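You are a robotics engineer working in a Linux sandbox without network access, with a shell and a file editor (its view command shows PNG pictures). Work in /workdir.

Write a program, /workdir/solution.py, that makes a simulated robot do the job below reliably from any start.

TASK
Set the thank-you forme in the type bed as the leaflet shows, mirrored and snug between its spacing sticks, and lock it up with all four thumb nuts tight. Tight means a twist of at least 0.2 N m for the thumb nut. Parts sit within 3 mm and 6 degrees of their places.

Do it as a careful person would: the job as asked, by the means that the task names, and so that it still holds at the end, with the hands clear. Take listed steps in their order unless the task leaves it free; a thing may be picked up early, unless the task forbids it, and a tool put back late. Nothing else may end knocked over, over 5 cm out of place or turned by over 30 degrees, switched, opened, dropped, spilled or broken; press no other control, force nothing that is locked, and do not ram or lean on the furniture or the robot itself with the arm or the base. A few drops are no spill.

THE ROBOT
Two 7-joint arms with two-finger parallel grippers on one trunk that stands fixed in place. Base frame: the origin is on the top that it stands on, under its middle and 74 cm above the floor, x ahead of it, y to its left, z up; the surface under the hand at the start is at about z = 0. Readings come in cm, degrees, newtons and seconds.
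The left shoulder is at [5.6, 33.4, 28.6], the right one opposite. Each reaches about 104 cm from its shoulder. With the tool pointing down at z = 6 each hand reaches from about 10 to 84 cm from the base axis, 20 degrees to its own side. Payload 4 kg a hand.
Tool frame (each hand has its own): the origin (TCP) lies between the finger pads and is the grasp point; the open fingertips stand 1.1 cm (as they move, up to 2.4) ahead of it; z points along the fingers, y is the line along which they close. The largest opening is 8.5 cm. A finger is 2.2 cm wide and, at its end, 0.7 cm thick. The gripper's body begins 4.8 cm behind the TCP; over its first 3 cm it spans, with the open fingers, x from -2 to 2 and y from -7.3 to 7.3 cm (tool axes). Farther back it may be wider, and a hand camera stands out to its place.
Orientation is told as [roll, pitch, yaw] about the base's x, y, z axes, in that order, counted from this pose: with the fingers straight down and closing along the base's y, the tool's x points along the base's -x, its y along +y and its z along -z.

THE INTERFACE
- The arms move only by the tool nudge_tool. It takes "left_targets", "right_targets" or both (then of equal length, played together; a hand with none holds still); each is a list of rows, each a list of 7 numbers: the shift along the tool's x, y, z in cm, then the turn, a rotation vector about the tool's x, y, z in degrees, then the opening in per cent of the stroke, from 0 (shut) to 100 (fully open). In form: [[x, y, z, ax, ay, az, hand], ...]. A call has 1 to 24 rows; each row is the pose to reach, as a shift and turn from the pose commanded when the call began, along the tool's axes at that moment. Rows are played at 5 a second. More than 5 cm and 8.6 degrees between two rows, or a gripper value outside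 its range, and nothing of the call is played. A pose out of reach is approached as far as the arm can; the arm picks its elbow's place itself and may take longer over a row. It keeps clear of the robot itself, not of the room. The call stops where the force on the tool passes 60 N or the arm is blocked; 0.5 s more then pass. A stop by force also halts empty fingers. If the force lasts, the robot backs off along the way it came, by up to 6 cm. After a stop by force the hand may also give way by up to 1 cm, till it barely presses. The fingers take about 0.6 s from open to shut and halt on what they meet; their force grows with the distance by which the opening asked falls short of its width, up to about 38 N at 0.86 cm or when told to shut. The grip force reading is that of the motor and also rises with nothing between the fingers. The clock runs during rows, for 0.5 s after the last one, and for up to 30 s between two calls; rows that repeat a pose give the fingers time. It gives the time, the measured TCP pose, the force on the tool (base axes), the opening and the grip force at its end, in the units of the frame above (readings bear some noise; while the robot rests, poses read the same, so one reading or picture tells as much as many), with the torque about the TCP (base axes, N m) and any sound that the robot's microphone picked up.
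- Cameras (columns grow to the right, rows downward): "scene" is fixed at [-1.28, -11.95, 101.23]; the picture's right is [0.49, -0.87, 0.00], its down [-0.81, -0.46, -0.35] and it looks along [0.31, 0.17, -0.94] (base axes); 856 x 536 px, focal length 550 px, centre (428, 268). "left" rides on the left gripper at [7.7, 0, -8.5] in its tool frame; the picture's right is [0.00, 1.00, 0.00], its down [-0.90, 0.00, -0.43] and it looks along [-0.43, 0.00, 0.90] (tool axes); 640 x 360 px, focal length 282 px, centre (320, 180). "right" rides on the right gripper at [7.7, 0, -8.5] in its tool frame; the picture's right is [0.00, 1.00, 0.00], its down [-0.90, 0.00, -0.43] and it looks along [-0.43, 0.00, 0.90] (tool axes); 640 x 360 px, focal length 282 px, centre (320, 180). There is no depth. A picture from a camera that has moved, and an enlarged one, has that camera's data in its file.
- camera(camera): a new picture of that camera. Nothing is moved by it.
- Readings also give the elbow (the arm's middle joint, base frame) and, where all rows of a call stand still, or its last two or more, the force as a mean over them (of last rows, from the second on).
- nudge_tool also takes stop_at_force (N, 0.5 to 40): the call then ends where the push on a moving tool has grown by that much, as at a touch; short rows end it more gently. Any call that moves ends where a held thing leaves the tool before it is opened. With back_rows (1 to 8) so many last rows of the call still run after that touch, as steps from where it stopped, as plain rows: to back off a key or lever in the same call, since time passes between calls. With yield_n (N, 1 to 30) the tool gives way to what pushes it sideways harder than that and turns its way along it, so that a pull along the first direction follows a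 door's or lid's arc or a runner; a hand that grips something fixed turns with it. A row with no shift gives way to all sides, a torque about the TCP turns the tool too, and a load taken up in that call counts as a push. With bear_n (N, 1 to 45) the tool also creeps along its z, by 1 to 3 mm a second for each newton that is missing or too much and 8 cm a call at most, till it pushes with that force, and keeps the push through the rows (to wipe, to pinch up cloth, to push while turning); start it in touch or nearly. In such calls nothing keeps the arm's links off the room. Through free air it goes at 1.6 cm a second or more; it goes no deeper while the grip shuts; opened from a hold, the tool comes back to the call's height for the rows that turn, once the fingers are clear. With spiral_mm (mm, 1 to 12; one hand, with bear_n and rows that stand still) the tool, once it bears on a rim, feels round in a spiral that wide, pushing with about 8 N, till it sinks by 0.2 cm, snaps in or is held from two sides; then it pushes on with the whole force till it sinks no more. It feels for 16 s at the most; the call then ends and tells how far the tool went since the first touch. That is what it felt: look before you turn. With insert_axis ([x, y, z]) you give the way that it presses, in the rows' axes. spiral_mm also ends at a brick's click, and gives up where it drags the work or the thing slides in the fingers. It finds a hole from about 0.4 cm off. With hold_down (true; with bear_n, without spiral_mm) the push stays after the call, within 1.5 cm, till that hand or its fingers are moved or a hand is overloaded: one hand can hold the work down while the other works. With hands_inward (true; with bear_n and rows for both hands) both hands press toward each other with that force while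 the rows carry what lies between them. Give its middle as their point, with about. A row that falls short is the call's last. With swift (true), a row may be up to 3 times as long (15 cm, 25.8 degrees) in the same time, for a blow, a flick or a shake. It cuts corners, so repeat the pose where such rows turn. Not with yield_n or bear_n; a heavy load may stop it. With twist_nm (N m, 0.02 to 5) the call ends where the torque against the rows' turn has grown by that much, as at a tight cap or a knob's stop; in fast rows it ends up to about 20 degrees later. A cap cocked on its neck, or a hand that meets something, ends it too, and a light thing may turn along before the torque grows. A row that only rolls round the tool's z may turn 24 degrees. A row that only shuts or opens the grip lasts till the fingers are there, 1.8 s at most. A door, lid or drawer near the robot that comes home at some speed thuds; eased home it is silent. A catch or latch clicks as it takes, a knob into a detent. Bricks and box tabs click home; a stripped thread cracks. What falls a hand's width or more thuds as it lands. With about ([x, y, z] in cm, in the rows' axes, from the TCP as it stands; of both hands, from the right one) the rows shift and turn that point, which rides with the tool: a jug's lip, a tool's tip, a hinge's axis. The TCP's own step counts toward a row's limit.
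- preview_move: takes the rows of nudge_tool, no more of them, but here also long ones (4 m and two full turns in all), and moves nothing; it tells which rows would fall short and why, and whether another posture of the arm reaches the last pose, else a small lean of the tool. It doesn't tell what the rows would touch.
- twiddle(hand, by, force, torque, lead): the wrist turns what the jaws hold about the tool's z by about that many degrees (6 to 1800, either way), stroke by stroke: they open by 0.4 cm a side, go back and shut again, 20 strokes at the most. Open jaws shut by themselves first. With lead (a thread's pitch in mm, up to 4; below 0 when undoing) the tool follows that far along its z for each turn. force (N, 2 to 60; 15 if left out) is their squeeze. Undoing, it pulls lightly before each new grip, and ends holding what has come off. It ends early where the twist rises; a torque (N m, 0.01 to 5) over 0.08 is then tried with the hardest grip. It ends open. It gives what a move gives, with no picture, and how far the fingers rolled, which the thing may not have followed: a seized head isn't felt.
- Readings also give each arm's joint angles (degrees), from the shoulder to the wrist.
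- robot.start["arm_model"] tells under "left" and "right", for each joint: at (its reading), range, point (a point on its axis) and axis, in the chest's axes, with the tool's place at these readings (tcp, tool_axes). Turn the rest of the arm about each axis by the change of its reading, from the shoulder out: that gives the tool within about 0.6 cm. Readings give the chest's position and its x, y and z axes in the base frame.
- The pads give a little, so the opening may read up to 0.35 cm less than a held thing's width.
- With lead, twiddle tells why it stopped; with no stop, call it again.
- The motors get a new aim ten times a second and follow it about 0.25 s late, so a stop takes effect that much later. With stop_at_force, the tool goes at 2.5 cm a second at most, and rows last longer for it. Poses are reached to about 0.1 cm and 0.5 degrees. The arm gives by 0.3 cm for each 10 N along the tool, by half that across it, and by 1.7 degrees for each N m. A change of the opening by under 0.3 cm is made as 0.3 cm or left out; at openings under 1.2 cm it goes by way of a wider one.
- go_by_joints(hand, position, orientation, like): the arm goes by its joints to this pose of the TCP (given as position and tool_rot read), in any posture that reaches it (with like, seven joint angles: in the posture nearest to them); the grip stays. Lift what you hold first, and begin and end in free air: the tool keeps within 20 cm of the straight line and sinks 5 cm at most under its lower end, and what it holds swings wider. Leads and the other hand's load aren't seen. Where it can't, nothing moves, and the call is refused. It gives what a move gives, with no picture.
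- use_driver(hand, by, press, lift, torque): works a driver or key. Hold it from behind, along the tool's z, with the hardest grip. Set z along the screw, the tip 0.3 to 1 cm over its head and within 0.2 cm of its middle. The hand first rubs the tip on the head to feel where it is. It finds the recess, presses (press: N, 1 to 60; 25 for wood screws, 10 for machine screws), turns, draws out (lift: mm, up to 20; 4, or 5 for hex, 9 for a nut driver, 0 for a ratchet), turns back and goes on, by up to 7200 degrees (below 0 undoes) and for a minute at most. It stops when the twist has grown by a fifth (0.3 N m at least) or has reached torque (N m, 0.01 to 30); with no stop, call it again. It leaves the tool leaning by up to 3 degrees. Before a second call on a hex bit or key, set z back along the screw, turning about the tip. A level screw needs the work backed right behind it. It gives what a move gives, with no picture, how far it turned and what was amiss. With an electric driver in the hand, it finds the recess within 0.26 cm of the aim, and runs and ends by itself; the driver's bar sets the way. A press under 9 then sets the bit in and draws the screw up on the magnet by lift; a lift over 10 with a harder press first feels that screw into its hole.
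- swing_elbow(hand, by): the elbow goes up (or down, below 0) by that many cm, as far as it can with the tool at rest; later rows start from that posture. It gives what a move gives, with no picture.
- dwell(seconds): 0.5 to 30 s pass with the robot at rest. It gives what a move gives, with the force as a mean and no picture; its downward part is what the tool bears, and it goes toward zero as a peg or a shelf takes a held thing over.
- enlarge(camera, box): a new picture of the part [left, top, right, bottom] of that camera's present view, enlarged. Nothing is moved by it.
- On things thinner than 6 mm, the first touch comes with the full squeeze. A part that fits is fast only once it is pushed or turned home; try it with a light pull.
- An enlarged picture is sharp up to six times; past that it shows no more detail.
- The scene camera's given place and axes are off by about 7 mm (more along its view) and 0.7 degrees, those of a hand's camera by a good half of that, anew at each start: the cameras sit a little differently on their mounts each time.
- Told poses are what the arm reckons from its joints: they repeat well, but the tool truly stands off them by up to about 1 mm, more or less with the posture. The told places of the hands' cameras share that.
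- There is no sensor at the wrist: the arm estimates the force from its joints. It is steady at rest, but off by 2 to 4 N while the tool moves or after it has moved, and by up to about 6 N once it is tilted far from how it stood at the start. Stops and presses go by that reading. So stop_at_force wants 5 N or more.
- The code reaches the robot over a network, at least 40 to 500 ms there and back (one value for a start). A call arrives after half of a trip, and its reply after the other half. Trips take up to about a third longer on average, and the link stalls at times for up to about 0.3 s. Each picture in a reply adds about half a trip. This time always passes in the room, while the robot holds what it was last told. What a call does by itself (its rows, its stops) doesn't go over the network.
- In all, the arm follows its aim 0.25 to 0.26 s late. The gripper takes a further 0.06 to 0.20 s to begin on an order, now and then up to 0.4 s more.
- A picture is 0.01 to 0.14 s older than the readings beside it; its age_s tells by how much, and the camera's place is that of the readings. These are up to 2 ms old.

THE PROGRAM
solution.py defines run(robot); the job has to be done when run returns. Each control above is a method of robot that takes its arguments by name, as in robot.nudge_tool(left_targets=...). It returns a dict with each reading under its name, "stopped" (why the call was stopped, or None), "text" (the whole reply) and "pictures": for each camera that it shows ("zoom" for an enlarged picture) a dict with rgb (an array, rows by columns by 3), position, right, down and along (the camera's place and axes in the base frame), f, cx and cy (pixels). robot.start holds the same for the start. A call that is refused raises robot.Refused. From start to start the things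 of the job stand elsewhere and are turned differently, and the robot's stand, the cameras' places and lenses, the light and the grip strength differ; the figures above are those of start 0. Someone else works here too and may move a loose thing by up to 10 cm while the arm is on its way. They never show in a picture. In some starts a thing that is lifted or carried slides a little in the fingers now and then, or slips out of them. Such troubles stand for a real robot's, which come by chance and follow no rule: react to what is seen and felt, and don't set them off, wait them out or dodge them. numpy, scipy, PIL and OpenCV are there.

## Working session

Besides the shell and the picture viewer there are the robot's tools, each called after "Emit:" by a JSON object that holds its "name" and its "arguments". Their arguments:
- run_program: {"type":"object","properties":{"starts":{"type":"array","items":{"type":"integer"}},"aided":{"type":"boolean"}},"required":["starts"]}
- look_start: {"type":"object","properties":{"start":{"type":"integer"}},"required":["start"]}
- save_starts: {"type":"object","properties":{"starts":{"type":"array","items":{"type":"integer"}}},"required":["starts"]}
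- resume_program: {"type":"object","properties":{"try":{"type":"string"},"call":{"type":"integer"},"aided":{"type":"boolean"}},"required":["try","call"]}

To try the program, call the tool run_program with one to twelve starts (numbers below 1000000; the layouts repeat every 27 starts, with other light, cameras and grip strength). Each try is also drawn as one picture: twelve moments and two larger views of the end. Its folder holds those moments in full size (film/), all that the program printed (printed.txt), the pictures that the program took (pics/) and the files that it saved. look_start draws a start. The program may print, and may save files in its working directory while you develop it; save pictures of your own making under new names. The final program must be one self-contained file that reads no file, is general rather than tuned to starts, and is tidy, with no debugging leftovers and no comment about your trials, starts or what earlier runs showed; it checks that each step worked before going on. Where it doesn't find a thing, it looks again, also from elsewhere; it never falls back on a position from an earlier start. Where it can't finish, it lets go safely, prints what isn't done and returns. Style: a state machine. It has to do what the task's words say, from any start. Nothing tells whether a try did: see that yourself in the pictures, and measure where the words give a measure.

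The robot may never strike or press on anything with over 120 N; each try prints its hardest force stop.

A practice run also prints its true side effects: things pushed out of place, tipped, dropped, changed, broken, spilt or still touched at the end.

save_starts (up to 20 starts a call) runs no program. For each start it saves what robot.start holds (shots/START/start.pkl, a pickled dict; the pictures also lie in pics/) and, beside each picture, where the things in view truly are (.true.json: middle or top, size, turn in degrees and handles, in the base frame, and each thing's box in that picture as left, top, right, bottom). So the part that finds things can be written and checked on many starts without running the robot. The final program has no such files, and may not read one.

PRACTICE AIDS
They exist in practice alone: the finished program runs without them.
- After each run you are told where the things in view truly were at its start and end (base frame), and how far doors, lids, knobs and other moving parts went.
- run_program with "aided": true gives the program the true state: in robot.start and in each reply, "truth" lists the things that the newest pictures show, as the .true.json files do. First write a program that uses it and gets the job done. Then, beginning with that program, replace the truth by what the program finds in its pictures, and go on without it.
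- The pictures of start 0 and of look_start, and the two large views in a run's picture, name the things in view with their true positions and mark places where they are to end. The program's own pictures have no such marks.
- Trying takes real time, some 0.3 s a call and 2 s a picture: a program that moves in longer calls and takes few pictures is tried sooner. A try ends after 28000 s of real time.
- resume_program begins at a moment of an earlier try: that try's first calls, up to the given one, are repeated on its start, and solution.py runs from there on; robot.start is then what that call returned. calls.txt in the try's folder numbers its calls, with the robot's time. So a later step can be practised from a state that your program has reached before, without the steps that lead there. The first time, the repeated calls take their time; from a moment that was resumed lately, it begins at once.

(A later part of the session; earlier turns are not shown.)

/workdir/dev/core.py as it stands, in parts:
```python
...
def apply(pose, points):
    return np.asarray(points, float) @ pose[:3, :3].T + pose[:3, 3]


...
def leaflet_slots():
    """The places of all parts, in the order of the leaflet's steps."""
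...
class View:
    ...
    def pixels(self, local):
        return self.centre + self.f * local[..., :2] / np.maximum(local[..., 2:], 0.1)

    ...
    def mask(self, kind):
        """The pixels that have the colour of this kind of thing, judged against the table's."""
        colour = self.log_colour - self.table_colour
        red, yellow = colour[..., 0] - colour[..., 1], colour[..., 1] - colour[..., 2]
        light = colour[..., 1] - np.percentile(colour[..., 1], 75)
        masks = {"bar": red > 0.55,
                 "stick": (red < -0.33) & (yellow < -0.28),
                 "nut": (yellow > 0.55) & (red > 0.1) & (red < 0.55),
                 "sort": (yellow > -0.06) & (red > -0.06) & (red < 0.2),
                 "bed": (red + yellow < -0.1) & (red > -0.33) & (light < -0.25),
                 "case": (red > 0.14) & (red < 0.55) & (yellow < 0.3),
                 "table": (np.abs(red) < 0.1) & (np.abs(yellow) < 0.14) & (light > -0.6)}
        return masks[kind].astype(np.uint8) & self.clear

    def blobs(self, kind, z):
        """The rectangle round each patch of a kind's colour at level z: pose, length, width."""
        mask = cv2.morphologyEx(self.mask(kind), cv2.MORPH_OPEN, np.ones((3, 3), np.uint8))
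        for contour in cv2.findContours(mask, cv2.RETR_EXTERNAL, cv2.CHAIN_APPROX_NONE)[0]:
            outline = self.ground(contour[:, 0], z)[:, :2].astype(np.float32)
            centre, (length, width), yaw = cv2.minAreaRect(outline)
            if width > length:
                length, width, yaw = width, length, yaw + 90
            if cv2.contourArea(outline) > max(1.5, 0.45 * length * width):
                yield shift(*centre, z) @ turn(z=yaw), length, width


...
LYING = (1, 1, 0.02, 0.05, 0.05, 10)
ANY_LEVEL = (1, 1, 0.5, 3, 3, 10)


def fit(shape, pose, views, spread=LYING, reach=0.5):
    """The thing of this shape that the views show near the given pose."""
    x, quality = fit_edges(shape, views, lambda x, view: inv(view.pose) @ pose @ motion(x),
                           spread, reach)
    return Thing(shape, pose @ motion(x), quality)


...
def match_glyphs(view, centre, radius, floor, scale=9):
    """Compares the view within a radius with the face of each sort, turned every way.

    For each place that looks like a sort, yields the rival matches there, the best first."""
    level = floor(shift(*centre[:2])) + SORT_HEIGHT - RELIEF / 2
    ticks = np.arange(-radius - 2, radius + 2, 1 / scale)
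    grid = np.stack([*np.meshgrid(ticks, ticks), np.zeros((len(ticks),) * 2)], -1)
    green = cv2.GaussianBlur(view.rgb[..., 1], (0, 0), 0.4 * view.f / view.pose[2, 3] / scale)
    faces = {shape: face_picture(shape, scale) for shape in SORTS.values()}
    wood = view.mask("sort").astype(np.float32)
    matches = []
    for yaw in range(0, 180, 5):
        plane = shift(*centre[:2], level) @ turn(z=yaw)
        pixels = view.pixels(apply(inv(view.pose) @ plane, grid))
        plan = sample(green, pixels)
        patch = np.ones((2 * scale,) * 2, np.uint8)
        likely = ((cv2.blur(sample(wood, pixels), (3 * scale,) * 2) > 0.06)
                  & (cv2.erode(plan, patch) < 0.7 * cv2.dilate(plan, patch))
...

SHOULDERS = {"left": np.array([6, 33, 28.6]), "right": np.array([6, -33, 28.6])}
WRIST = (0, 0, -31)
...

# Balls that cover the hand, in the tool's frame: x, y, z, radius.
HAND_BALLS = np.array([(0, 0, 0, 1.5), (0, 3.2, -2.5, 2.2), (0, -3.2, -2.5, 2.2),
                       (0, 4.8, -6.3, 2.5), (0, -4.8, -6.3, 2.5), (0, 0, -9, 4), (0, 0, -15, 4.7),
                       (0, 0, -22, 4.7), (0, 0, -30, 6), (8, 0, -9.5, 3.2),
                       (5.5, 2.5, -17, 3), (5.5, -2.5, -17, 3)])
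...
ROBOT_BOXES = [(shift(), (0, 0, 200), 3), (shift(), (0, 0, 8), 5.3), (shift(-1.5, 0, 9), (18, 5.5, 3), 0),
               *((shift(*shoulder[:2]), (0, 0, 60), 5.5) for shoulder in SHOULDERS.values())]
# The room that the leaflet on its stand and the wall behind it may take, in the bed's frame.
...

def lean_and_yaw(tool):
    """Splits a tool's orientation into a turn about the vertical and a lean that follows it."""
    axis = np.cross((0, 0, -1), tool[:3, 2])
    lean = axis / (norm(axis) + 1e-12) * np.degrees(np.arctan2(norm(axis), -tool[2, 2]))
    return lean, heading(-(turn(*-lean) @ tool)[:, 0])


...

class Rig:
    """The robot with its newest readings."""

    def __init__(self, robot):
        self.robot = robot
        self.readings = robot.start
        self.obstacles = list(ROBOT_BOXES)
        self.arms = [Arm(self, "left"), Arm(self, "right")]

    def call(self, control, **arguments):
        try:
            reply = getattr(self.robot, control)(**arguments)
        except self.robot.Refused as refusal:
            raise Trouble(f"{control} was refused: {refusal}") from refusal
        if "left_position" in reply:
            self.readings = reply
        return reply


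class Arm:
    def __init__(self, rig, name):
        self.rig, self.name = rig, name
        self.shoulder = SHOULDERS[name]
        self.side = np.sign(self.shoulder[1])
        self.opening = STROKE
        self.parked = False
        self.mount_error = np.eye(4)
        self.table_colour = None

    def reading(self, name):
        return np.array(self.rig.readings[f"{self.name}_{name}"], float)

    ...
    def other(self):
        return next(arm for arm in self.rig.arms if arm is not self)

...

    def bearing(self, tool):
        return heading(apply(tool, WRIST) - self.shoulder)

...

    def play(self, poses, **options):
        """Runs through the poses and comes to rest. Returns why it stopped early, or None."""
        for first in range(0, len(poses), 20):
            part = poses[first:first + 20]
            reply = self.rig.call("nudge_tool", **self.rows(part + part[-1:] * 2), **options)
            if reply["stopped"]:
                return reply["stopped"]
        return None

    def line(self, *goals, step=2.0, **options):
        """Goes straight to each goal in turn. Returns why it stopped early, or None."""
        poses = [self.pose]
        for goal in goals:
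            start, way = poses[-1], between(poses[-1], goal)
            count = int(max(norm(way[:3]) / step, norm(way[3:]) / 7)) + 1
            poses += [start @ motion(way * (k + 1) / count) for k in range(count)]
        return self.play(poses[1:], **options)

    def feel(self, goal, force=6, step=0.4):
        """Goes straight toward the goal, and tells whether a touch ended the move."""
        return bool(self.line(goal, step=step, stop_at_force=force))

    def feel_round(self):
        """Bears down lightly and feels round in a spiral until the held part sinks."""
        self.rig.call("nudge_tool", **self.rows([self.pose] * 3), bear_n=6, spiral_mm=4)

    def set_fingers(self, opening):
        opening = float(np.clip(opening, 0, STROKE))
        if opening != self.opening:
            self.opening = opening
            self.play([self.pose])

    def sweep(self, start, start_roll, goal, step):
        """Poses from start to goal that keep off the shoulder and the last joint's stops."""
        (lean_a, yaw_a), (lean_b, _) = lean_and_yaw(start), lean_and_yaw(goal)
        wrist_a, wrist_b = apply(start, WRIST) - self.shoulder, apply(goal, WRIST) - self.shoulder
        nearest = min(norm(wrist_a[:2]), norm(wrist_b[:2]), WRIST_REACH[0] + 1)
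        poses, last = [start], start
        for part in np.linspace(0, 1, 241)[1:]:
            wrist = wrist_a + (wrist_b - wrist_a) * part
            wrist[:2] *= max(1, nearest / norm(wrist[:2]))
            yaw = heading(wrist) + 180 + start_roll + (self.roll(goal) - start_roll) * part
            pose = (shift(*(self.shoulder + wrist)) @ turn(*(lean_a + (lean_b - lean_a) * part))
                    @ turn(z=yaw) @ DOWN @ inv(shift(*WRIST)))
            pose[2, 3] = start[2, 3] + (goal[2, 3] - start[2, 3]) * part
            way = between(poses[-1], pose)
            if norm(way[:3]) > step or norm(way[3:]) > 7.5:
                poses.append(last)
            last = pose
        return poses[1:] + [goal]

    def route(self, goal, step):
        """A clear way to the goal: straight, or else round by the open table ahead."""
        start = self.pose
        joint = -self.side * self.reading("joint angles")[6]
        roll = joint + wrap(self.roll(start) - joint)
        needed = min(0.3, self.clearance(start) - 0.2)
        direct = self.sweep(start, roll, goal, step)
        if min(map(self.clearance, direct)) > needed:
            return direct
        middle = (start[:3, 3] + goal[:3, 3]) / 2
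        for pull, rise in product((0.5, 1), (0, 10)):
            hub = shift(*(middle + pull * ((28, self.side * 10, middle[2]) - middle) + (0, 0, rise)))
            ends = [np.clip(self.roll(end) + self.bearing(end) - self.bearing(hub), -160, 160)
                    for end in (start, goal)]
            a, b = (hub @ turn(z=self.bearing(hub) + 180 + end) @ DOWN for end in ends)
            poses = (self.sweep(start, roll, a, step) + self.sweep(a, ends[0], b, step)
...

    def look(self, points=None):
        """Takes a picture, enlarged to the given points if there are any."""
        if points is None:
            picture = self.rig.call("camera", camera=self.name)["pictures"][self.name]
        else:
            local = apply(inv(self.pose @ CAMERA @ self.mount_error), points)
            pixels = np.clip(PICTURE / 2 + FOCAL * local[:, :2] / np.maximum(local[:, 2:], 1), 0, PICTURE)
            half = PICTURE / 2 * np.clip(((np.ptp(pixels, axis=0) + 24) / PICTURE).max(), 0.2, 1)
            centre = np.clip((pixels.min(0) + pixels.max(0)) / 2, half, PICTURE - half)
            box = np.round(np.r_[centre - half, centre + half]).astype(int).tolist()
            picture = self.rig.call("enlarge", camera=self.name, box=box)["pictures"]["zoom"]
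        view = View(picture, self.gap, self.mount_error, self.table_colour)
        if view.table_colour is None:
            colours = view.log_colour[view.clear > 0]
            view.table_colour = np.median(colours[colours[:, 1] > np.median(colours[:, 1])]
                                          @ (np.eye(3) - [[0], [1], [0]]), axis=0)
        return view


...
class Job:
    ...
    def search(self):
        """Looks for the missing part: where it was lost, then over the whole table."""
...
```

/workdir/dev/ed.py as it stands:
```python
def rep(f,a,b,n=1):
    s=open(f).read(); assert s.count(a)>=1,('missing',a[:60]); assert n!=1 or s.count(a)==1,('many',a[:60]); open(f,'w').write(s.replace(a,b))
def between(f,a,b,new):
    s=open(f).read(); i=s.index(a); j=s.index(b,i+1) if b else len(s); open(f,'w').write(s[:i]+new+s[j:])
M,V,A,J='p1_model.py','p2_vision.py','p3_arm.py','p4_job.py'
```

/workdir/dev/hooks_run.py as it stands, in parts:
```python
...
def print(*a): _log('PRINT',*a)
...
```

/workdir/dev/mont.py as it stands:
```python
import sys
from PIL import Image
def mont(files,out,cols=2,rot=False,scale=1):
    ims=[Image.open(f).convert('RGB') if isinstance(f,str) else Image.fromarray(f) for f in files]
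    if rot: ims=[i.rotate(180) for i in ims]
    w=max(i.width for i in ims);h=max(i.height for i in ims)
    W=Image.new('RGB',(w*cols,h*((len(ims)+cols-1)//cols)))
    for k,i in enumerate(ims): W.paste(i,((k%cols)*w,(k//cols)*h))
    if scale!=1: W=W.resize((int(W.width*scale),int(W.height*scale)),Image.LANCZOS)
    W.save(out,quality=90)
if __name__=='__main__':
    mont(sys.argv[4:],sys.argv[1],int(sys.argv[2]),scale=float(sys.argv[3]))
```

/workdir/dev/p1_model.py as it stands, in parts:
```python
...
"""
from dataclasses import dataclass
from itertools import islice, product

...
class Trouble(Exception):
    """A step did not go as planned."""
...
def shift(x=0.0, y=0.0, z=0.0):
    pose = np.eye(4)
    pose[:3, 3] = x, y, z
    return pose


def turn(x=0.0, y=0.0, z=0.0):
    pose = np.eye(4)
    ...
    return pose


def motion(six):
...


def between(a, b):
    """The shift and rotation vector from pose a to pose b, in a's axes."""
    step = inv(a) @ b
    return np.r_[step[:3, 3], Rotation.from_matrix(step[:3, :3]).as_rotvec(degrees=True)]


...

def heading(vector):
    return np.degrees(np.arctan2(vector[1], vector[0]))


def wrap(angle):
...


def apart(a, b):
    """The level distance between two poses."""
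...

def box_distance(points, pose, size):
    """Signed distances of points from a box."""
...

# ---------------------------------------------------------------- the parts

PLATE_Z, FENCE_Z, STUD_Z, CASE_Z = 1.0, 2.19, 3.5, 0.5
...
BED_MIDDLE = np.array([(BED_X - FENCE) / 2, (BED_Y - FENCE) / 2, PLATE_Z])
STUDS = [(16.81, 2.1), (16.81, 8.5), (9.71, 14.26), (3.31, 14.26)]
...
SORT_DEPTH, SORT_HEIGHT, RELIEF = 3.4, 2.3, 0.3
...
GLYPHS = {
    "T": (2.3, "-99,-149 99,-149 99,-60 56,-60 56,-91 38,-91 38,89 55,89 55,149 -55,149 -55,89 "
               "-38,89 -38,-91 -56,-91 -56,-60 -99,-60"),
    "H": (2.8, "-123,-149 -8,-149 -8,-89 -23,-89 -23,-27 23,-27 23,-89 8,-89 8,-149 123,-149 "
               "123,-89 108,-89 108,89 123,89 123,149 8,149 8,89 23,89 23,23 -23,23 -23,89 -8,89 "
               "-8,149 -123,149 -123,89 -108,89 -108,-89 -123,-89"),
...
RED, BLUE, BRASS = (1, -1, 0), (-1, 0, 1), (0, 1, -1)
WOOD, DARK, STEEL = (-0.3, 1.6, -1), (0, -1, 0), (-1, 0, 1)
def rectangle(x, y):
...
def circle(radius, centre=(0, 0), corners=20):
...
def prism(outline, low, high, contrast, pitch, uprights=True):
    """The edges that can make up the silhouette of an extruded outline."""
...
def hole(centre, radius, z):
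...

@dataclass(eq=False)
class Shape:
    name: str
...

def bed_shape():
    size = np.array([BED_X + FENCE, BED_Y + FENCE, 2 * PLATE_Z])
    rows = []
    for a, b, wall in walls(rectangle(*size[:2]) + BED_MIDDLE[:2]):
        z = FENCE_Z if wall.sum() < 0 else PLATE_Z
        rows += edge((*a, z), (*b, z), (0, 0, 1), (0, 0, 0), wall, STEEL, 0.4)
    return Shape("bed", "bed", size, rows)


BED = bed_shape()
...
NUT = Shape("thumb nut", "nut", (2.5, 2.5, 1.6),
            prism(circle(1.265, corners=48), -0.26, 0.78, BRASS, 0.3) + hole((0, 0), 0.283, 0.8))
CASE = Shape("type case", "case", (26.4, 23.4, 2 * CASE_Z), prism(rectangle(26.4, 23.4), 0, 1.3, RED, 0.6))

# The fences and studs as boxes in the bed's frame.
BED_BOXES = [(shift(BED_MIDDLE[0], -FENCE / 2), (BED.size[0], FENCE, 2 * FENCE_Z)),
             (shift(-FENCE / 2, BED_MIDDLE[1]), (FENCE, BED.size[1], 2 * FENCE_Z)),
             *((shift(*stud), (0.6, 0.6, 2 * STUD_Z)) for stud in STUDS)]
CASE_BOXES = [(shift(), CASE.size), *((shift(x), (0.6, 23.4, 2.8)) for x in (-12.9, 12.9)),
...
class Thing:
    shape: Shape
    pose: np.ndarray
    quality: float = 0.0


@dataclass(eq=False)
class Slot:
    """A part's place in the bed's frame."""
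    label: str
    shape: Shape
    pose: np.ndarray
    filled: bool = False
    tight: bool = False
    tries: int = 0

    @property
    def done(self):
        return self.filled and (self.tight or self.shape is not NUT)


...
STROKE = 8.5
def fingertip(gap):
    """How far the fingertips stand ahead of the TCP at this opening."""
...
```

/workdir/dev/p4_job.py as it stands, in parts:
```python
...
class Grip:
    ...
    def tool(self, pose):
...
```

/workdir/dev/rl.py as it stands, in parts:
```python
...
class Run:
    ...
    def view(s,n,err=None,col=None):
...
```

```bash
cd /workdir/dev && cat > x2.py <<'E'
import re,sys,numpy as np,pickle
from core import *
for st in range(8):
    d='/workdir/runs/012_start%d/'%st
    V=pickle.load(open(d+'views.pkl','rb')); state=''
    for l in open(d+'log.txt'):
        if l.startswith('STATE'): state=l.split(); k=0
        if state[1]=='push_stick' and "'stop_at_force': 8" in l:
            n=int(re.search(r'#(\d+)',l)[1]); bed=[v['bed'] for v in V if v['n']>n][0]
            a=re.findall(r'\[[-\d.,]+\]',l); p=eval(a[0]); s=[s for s in leaflet_slots() if s.label=='spacing stick '+state[4]][0]
            print(st,n,state[4],'across' if k==0 else 'along',(apply(inv(bed@s.pose),p)-((0,.6,0) if k==0 else (6.5,0,0))).round(2),a[1],a[2],'stop' if 'stopped' in l else ''); k+=1
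E
python3 x2.py | sort -k4,4 -k3,3
```

```text
0 87 1 across [0.05 1.2  2.17] [-0.3,-0.2,-90.2] [-1.3,-0.5,2.0] stop
1 87 1 across [0.03 1.22 2.18] [-0.5,-0.1,-134.7] [-1.5,1.9,1.3] stop
2 86 1 across [-0.07  1.17  2.18] [-0.5,-0.1,-135.0] [-0.6,-1.2,0.1] stop
3 87 1 across [-0.02  1.18  2.2 ] [0.3,0.3,45.3] [-0.2,2.1,0.5] stop
4 168 1 across [0.08 1.16 2.24] [-0.5,-0.2,-90.0] [-2.6,-0.5,0.8] stop
6 96 1 across [-0.02  1.26  2.14] [0.0,-0.1,-135.0] [-1.5,0.4,-1.0] stop
7 83 1 across [0.01 1.17 2.17] [-0.6,0.2,-134.9] [-0.7,0.1,-0.5] stop
0 232 2 across [0.05 1.11 2.2 ] [-0.6,0.1,-89.7] [-1.5,-0.8,1.8] stop
1 226 2 across [-0.03  1.17  2.22] [-0.8,0.0,-134.8] [-0.7,1.5,0.7] stop
2 232 2 across [-0.02  1.18  2.11] [-0.5,-0.1,-135.0] [-1.1,-0.3,0.5] stop
3 230 2 across [-0.02  1.1   2.21] [-0.4,-0.2,-134.8] [-2.2,1.9,1.4] stop
4 315 2 across [-0.01  1.11  2.2 ] [0.4,-0.4,89.9] [-1.3,0.9,1.4] stop
0 406 3 across [-0.02  1.12  2.2 ] [-0.4,-0.1,-89.5] [-1.9,0.1,0.5] stop
1 392 3 across [-0.05  1.12  2.2 ] [-0.5,-0.2,-134.7] [-4.6,4.5,-0.8] 
2 377 3 across [0.02 1.11 2.22] [-0.2,-0.1,-134.8] [-2.8,3.5,2.3] 
3 371 3 across [-0.06  1.12  2.14] [0.0,0.1,-134.5] [-1.9,2.8,1.6] stop
4 461 3 across [-0.01  1.12  2.19] [0.8,-0.3,89.9] [-1.4,-0.6,-1.3] stop
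4 480 3 across [-0.03  1.09  2.16] [0.7,-0.3,89.9] [-5.3,0.8,2.2] 
0 91 1 along [1.67 0.53 2.25] [0.0,-0.2,-90.2] [-1.8,-0.3,1.6] stop
1 91 1 along [1.11 0.57 2.17] [0.0,0.3,-134.7] [0.1,5.0,2.6] 
2 90 1 along [1.24 0.54 2.13] [-0.3,0.1,-135.3] [1.2,4.8,-0.5] 
3 91 1 along [1.08 0.55 2.19] [0.1,-0.2,45.1] [-1.5,4.6,0.9] 
4 172 1 along [1.09 0.58 2.13] [-0.2,0.1,-90.0] [-2.6,3.2,2.8] 
6 100 1 along [1.08 0.65 2.03] [-0.1,0.2,-135.0] [-0.3,3.9,0.8] 
7 87 1 along [1.33 0.54 2.22] [-0.2,0.0,-134.9] [-2.9,1.0,0.0] stop
0 236 2 along [1.09 0.51 2.19] [0.2,0.3,-90.1] [0.5,1.1,0.4] 
1 230 2 along [1.17 0.5  2.19] [-0.2,0.4,-134.5] [2.5,3.9,-0.8] 
2 236 2 along [1.18 0.53 2.25] [-0.2,0.7,-134.9] [2.6,2.4,-0.2] 
3 234 2 along [1.12 0.48 2.19] [0.1,0.3,-135.2] [0.1,3.5,-0.8] 
4 319 2 along [1.08 0.44 2.12] [0.1,-0.1,89.9] [-0.8,4.8,0.2] 
0 410 3 along [1.12 0.51 2.15] [0.3,-0.2,-90.0] [1.9,3.0,-0.1] 
1 396 3 along [1.09 0.45 2.27] [-0.3,0.4,-134.8] [1.2,2.0,0.8] 
2 381 3 along [1.19 0.55 2.21] [0.1,0.0,-134.7] [4.5,3.5,0.5] 
3 375 3 along [1.1  0.5  2.18] [-0.1,0.4,-134.6] [1.4,2.9,-0.7] 
4 484 3 along [1.11 0.46 2.15] [0.4,-0.2,90.3] [3.3,3.8,-0.4] 
```

```bash
cd /workdir/dev && cat > x3.py <<'E'
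from rl import *
import re
ims=[]
for st in (0,1,4,6):
    r=Run(12,st); L=open(r.dir+'/log.txt').read().split('\n')
    # a check view of the bed with sorts, and a case view
    ns=[int(re.search(r'#(\d+)',L[i-1])[1]) for i,l in enumerate(L) if 'fit look_at_bed' in l]
    n=ns[min(len(ns)-1,21)]
    v=r.view(n); c=v.log_colour-v.table_colour
    red,yel=c[...,0]-c[...,1],c[...,1]-c[...,2]
    f=lambda a,s:cv2.applyColorMap(np.clip(128+a*128/s,0,255).astype(np.uint8),cv2.COLORMAP_JET)[...,::-1].copy()
    ims+=[v.rgb.astype(np.uint8),f(red,0.4),f(yel,0.4)]
mont(ims,'/workdir/v/a.png',3,scale=0.85)
E
python3 x3.py
```

```text
(no output)
```

View /workdir/v/a.png

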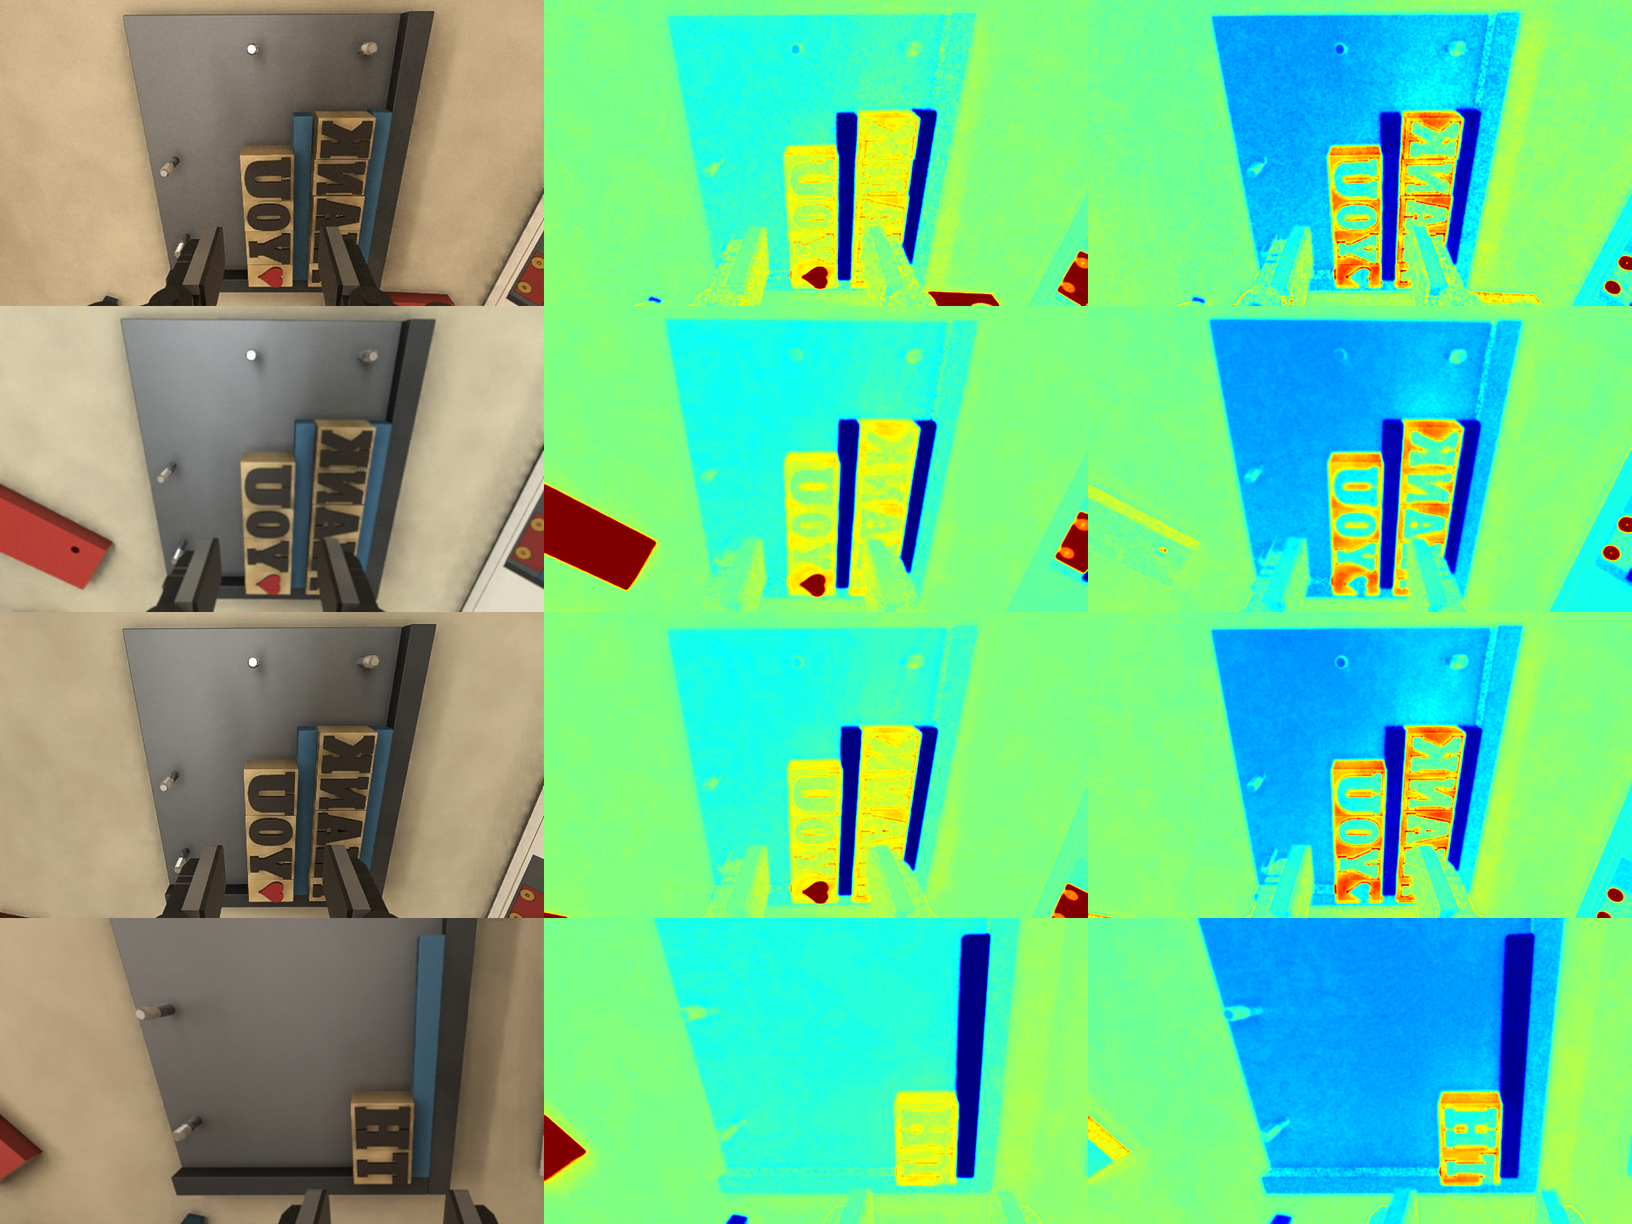

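```bash
cd /workdir/dev && cat > x3.py <<'E'
from rl import *
import re
ims=[]
for st in (0,1,2,4,6,7):
    r=Run(12,st); L=open(r.dir+'/log.txt').read().split('\n')
    i=[k for k,l in enumerate(L) if l.startswith('STATE survey')][0]
    n=[int(re.search(r'#(\d+)',l)[1]) for l in L[i:] if ' look ' in l][0]
    v=r.view(n); c=v.log_colour-v.table_colour
    red,yel=c[...,0]-c[...,1],c[...,1]-c[...,2]
    light = c[..., 1] - np.percentile(c[..., 1], 75)
    m=(yel>0.1)&(yel<0.5)&(red>0)&(red<0.09+0.5*yel)
    im=v.rgb.astype(np.uint8); im[m]=(0,255,0)
    ims+=[im]
mont(ims,'/workdir/v/a.png',3,scale=0.9)
E
python3 x3.py; grep -h -i -E "too hard|slip at|strokes slip" ../runs/0*/log.txt ../runs/0*/printed.txt | sed -e 's/.* t[0-9]\+ //' | cut -c1-250 | sort | uniq | head -5
```

```text
it turns too hard, or the strokes slip, at about 0.58 N m {'fingers rolled': 137.0, 'strokes': 5}
it turns too hard, or the strokes slip, at about 0.71 N m {'fingers rolled': 130.0, 'strokes': 5}
```

View /workdir/v/a.png

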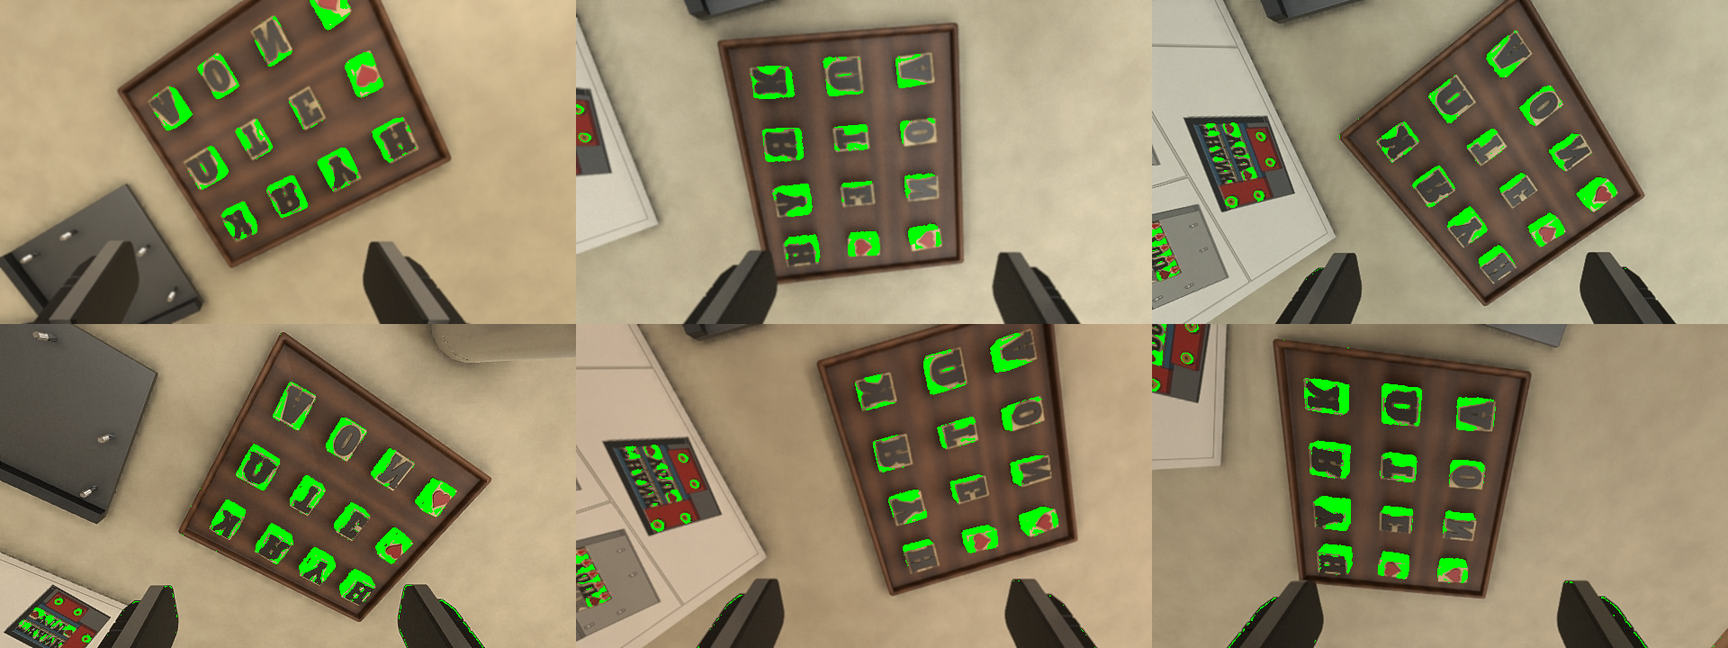

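```bash
cd /workdir/dev && mkdir -p old12 && cp p*.py hooks*.py old12/ && cat > e1.py <<'E'
from ed import *
# ---------------- model
rep(M,'''from dataclasses import dataclass
from itertools''','''import re
from dataclasses import dataclass
from itertools''')
rep(M,'''def between(a, b):''','''def moved(pose, six):
    """The pose shifted, and turned about its own origin, along the base's axes."""
    return shift(*pose[:3, 3]) @ motion(six) @ shift(*-pose[:3, 3]) @ pose


def raised(pose, height):
    return shift(z=height) @ pose


def between(a, b):''')
rep(M,'''def heading(vector):''','''def unit(vector):
    return vector / (norm(vector) + 1e-12)


def heading(vector):''')
between(M,'@dataclass(eq=False)\nclass Shape','def bed_shape','''def solid(outline, low, high):
    return np.array([(*corner, z) for corner in outline for z in (low, high)])


@dataclass(eq=False)
class Shape:
    """A kind of part, with the edges to fit in pictures and the convex pieces of its own colour."""
    name: str
    kind: str
    size: np.ndarray
    edges: np.ndarray
    solids: tuple = ()
    glyph: tuple = ()

    def __post_init__(self):
        self.size, self.edges = np.array(self.size, float), np.array(self.edges, float)
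        self.corners = np.array(list(product((-0.5, 0.5), repeat=3))) * self.size
        self.solids = self.solids or (self.corners,)
        lattice = np.array(list(product(*(np.linspace(-side / 2, side / 2, 2 + int(side)) for side in self.size))))
        self.body = np.vstack(self.solids) if self.kind == "nut" else lattice


def sort_shape(name):
    width, text = GLYPHS[name]
    glyph = tuple(np.array([pair.split(",") for pair in ring.split()], float) / 100
                  for ring in text.split("|"))
    top = SORT_HEIGHT / 2
    block = rectangle(width, SORT_DEPTH), -top, top - RELIEF
    rows = prism(*block, WOOD, 0.25)
    for ring in glyph:
        rows += prism(ring, top - RELIEF, top, RED if name == "heart" else DARK, 0.15, False)
    return Shape(name, "sort", (width, SORT_DEPTH, SORT_HEIGHT), rows, (solid(*block),), glyph)


''')
rep(M,'''0.78, BRASS, 0.3) + hole((0, 0), 0.283, 0.8))''','''0.78, BRASS, 0.3) + hole((0, 0), 0.283, 0.8),
            (solid(circle(1.25), -0.26, 0.8), solid(circle(0.69), -0.8, -0.26)))''')
rep(M,'''    quality: float = 0.0

''','''    quality: float = 0.0

    @property
    def foot(self):
        """The level of its lowest point."""
        return apply(self.pose, self.shape.body)[:, 2].min()

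    @property
    def upright(self):
        return self.pose[2, 2] > 0.999

    def surroundings(self):
        return apply(self.pose, self.shape.corners * (1 + 1.6 / self.shape.size))

''')
rep(M,'''(shift(*stud), (0.6, 0.6, 2 * STUD_Z)) for stud in STUDS)]''','''(shift(*stud), (0.6, 0.6, 2 * STUD_Z)) for stud in STUDS),
             (shift(*BED_MIDDLE[:2]), BED.size)]''')
rep(M,'# The fences and studs as boxes in the bed\'s frame.','# The bed\'s fences, studs and plate and the case\'s floor and rim, as boxes: pose, size.')
rep(M,'''# ---------------------------------------------------------------- the parts
''','''def levels(points, boxes):
    """The top of the highest upright box under each point, or else the table."""
    top = np.zeros(np.shape(points)[:-1])
    for pose, size in boxes:
        over = np.all(np.abs(apply(inv(pose), points)[..., :2]) < np.divide(size[:2], 2) - 0.15, axis=-1)
        top = np.maximum(top, over * (pose[2, 3] + size[2] / 2))
    return top


# ---------------------------------------------------------------- the parts
''')
open(M,'a').write('''
def finger_points(gap):
    """Points on the outsides of both fingers, which thicken toward the hand, in the tool's frame."""
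    return [(x, side * (gap / 2 + out), fingertip(gap) - up)
            for x in np.linspace(-1.2, 1.2, 6) for side in (-1, 1)
            for out, up in [(0, 0)] + [(0.72 + 0.45 * up, up) for up in np.arange(0, 3.1, 0.25)]]

''')
# ---------------- vision
rep(V,'''                 "sort": (yellow > -0.06) & (red > -0.06) & (red < 0.2),''','''                 "sort": (yellow > 0.1) & (yellow < 0.5) & (red > 0) & (red < 0.09 + yellow / 2),
                 "pale": (yellow > -0.06) & (red > -0.06) & (red < 0.2),''')
rep(V,'view.mask("sort").astype','view.mask("pale").astype')
between(V,'    def blobs(self','        for contour in','''    def paint(self, mask, things, value=1):
        """Draws the things into a mask, the farthest first. Glyphs come out as 0."""
        def outline(points):
            return np.int32(16 * np.clip(self.pixels(apply(local, points)), -2000, 2000))

        for thing in sorted(things, key=lambda thing: -norm(thing.pose[:3, 3] - self.pose[:3, 3])):
            local = inv(self.pose) @ thing.pose
            for piece in thing.shape.solids:
                cv2.fillConvexPoly(mask, cv2.convexHull(outline(piece)), value, shift=4)
            if thing.shape.glyph and local[:3, 2] @ local[:3, 3] < -SORT_HEIGHT / 2:
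                cv2.fillPoly(mask, [outline(ring @ np.eye(2, 3) + (0, 0, SORT_HEIGHT / 2))
                                    for ring in thing.shape.glyph], 0, shift=4)
        return mask

    def blobs(self, kind, z, known=()):
        """The rectangle round each patch of a kind's colour at level z: pose, length, width."""
        explained = cv2.dilate(self.paint(np.zeros_like(self.clear), known), np.ones((7, 7), np.uint8))
        mask = cv2.morphologyEx(self.mask(kind) & (1 - explained), cv2.MORPH_OPEN, np.ones((3, 3), np.uint8))
''')
rep(V,'ANY_LEVEL = (1, 1, 0.5, 3, 3, 10)\n','')
rep(V,'''inv(view.pose) @ pose @ motion(x),
                           spread, reach)
    return Thing(shape, pose @ motion(x), quality)''','''inv(view.pose) @ moved(pose, x), spread, reach)
    return Thing(shape, moved(pose, x), quality)''')
open(V,'a').write('''
CUBE_TURNS = [turn(*vector) for vector in Rotation.create_group("O").as_rotvec(degrees=True)]


class Silhouettes:
    """Fits a part that may lie any way up to the patches of its colour in some views."""

    def __init__(self, shape, views, known, supports):
        self.shape, self.views, self.supports = shape, views, supports
        self.random = np.random.default_rng(0)
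        self.known = [view.paint(np.zeros_like(view.clear), known) for view in views]
        self.sure = [view.mask(shape.kind) for view in views]
        glare = [view.mask("table") * (shape.kind == "sort") for view in views]
        self.against = [view.clear & (1 - (sure | pale)) for view, sure, pale in zip(views, self.sure, glare)]

    def votes(self, pose):
        """How many more pixels are explained with the part at this pose, and how many change."""
        gained = changed = 0
        for view, known, sure, against in zip(self.views, self.known, self.sure, self.against):
            painted = view.paint(known.copy(), [Thing(self.shape, pose)])
            change = (painted ^ known) & (sure | against)
            count = cv2.countNonZero(change)
            gained += count - 2 * cv2.countNonZero(change & (painted ^ sure))
            changed += count
        return gained, changed

    def gap(self, pose):
        """How far the part floats over what it could rest on."""
        points = apply(pose, self.shape.body)
        return np.min(points[:, 2] - levels(points, self.supports))

    def score(self, pose):
        gained, gap = self.votes(pose)[0], self.gap(pose)
        return gained - abs(gained) * (0.3 * max(-gap, 0) + 0.1 * np.clip(gap, 0, 0.6))

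    def climb(self, pose, spread, steps):
        best = self.score(pose)
        for scale in np.geomspace(1, 0.05, steps):
            trial = moved(pose, self.random.normal(size=6) * spread * scale * (self.random.random(6) < 0.5))
            if self.random.random() < 0.3 and spread[2]:
                trial = raised(trial, -self.gap(trial))
            score = self.score(trial)
            if score > best:
                best, pose = score, trial
        return pose

    def thing(self, pose):
        gained, changed = self.votes(pose)
        return Thing(self.shape, pose, gained / max(changed, 500))

    def near(self, pose):
        """The part close to a known pose."""
        return self.thing(self.climb(pose, (0.4, 0.4, 0, 0, 0, 8), 200))

    def anywhere(self, pose):
        """The part within a few cm of a pose, turned any way."""
        for reach in (1.5, 0.5):
            poses = [self.climb(pose @ way, [reach] * 3 + [25 * reach] * 3, 200) for way in CUBE_TURNS]
            pose = max((self.climb(pose, [0.3] * 3 + [10] * 3, 300)
                        for pose in sorted(poses, key=self.score)[-4:]), key=self.score)
        return self.thing(pose)

''')
# ---------------- arm
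between(A,'SHOULDERS =','# Balls that cover','''SHOULDER_Z = 28.6
SHOULDERS = {"left": np.array([6, 33, SHOULDER_Z]), "right": np.array([6, -33, SHOULDER_Z])}
UPPER_ARM, FOREARM, HAND = 42.1, 31.4, 31.0
WRIST_REACH = (25.8, 71.8)
ROLL_LIMIT = 164
TOUCH = 10            # newtons; well above the error of the force reading

''')
rep(A,'''(0, 0, 60), 5.5) for''','''(0, 0, 80), 5.5) for''')
between(A,'def lean_and_yaw','class Rig','''def links(stance):
    """The upper arm, forearm and hand as vectors in the arm's upright plane, with the elbow up.

    A stance is a pose as the arm sees it: the wrist's bearing and level distance from the shoulder,
    the TCP's height, the outward and sideways parts of the tool's axis, and the last joint's roll."""
    _, radius, z, outward, sideways, _ = stance
    hand = HAND * np.array([outward, sideways, -np.sqrt(max(0, 1 - outward ** 2 - sideways ** 2))])
    wrist = np.array([radius, 0, z - hand[2] - SHOULDER_Z])
    bend = (UPPER_ARM ** 2 + wrist @ wrist - FOREARM ** 2) / (2 * UPPER_ARM * norm(wrist))
    rise = np.arccos(min(bend, 1)) + np.arctan2(wrist[2], radius)
    upper = UPPER_ARM * np.array([np.cos(rise), 0, np.sin(rise)])
    return upper, wrist - upper, hand


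def rows_needed(a, b, step):
    way = between(a, b)
    return max(norm(way[:3]) / step, norm(way[3:]) / 7.3)


''')
rep(A,'''        self.parked = False
        self.mount_error''','''        self.parked = False
        self.load = np.empty((0, 3))
        self.mount_error''')
between(A,'    def bearing(self, tool)','    @property\n    def holding','''    def tool(self, stance):
        """The tool's pose in a stance."""
        upper, fore, hand = links(stance)
        hinge = np.cross(unit(hand), unit(fore)) - (0, 0.3, 0)
        front = unit(np.cross(hinge, hand))
        pose = shift(*(upper + fore + hand))
        pose[:3, :3] = np.transpose([front, np.cross(unit(hand), front), unit(hand)])
        return shift(*self.shoulder) @ turn(z=stance[0]) @ pose @ turn(z=-stance[5])

    def stance(self, tool):
        wrist = tool[:3, 3] - HAND * tool[:3, 2] - self.shoulder
        axis = apply(turn(z=-heading(wrist)), tool[:3, 2])
        stance = np.array([heading(wrist), norm(wrist[:2]), tool[2, 3], *axis[:2], 0])
        stance[5] = -heading(tool[:3, 0] @ self.tool(stance)[:3, :3])
        return stance

    @property
    def roll(self):
        return -self.side * self.reading("joint angles")[6]

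    def clearance(self, tool):
        """The least distance of the hand, its load and the arm from the robot, the leaflet and the wall."""
        centres = apply(tool, np.vstack([HAND_BALLS[:, :3], self.load]))
        radii = np.r_[HAND_BALLS[:, 3], [0.5] * len(self.load)]
        gaps = [box_distance(centres, pose, size) - rounding - radii
                for pose, size, rounding in self.rig.obstacles]
        arm = np.linspace(self.shoulder, tool[:3, 3] - HAND * tool[:3, 2], 12)
        from_mast = norm(arm[:, :2], axis=1) - 7.5 - 6 * np.sin(np.linspace(0, np.pi, 12))
        return min(np.min(gaps), from_mast.min())

    def reaches(self, tool, margin=0.5):
        """Whether the arm can take this pose, well off its limits and its singular postures."""
        wrist = tool[:3, 3] - HAND * tool[:3, 2] - self.shoulder
        if tool[2, 2] > -0.35 or not WRIST_REACH[0] < norm(wrist) < WRIST_REACH[1]:
            return False
        stance = self.stance(tool)
        upper, fore, hand = map(unit, links(stance))
        return (abs(stance[0]) < 115 and abs(stance[5]) < ROLL_LIMIT and upper[0] > 0.2 and hand @ fore > -0.3
                and hand[0] * fore[2] - hand[2] * fore[0] > 0.1 and self.clearance(tool) > margin)

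''')
between(A,'    def play(self','    def feel_round','''    def play(self, poses, **options):
        """Runs through the poses and comes to rest. Returns why it stopped early, or None."""
        for first in range(0, len(poses), 22):
            part = poses[first:first + 22]
            reply = self.rig.call("nudge_tool", **self.rows(part + part[-1:] * 2), **options)
            if reply["stopped"]:
                return reply["stopped"]
        return None

    def line(self, *goals, step=2.0, **options):
        """Goes straight to each goal in turn. Returns why it stopped early, or None."""
        poses = [self.pose]
        for goal in goals:
            start, count = poses[-1], int(rows_needed(poses[-1], goal, step)) + 1
            poses += [start @ motion(between(start, goal) * (k + 1) / count) for k in range(count)]
        return self.play(poses[1:], **options)

    def feel(self, *goals, step=0.4):
        """Goes straight toward each goal in turn, and tells whether a touch ended the move."""
        return bool(self.line(*goals, step=step, stop_at_force=TOUCH))

''')
between(A,'    def set_fingers','    def look(self','''    def set_fingers(self, opening):
        opening = float(np.clip(opening, 0, STROKE))
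        if opening != self.opening:
            self.opening, self.load = opening, np.empty((0, 3))
            self.play([self.pose])

    def sweep(self, start, goal, step):
        """The poses from one stance to another, a row apart."""
        probes = [self.tool(stance) for stance in np.linspace(start, goal, 13)]
        count = 12 * max(rows_needed(a, b, step) for a, b in zip(probes, probes[1:]))
        return (self.tool(stance) for stance in np.linspace(start, goal, int(count) + 2)[1:])

    def route(self, goal):
        """Stances that lead clear of everything to a pose: straight, or else by short detours."""
        def clear(a, b):
            return all(self.clearance(pose) > needed for pose in self.sweep(a, b, 2))

        def detour(via):
            return sum(norm((via - end) * (0.7, 1, 1, 30, 30, 0.15)) for end in (start, finish))

        start, finish = self.stance(self.pose), self.stance(goal)
        start[5] = self.roll + wrap(start[5] - self.roll)
        needed = min(1.2, self.clearance(self.pose) - 0.3, self.clearance(goal) - 0.3)
        if clear(start, finish):
            return [start, finish]
        height = max(start[2], finish[2])
        vias = np.array(list(product(range(-100, 101, 10), (29, 37, 45, 55), (height, height + 10),
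                                     [0], [0], range(-160, 161, 40))))
        outward, inward = [[start]], [[finish]]
        for via in islice((via for via in sorted(vias, key=detour) if self.reaches(self.tool(via), 2.5)), 200):
            there = next((way + [via] for way in outward[:1] + outward[:-4:-1] if clear(way[-1], via)), None)
            onward = next(([via] + way for way in inward[:1] + inward[:-4:-1] if clear(way[0], via)), None)
            if there and onward:
                return there + onward[1:]
            outward += [there] if there else []
            inward += [onward] if onward else []
        raise Trouble("there is no clear way for the arm")

    def travel(self, goal, step=4.5):
        """Goes through free air to the goal, with the other arm out of the way."""
        if not self.other.parked:
            self.other.park()
        self.parked = False
        self.fly(goal, step)
        error = between(self.pose, goal)
        if norm(error[:3]) > 0.6 or norm(error[3:]) > 3:
            self.fly(goal, step)
            if apart(self.pose, goal) > 0.6 or norm(between(self.pose, goal)[3:]) > 3:
                raise Trouble("the arm fell short")

    def fly(self, goal, step=4.5):
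        way = self.route(goal)
        poses = [pose for a, b in zip(way, way[1:]) for pose in self.sweep(a, b, step)]
        for part in np.array_split(poses, 1 + len(poses) // 14):
            stopped = self.play(list(part))
            if stopped:
                raise Trouble(stopped)
            self.raise_elbow()

    def raise_elbow(self):
        """Brings the elbow back over the line from shoulder to wrist if it has drifted off."""
        elbow = self.reading("elbow")
        drift = apply(turn(z=-self.stance(self.pose)[0]), elbow - self.shoulder)[1]
        if abs(drift) > np.clip(norm(elbow[:2]) - 10, 6, 10):
            self.rig.call("swing_elbow", hand=self.name, by=30)

    def park(self):
        """Folds the arm away on its own side."""
        poses = [self.tool((self.side * bearing, 33, 15, 0, 0, roll)) for bearing in (70, 45, 20, 0, -20)
                 for roll in sorted((-110, 0, 110), key=lambda roll: abs(roll - self.roll))]
        self.fly(next(filter(self.reaches, poses), poses[-1]))
        self.parked = True

''')
E
python3 e1.py && echo ok
```

```text
ok
```

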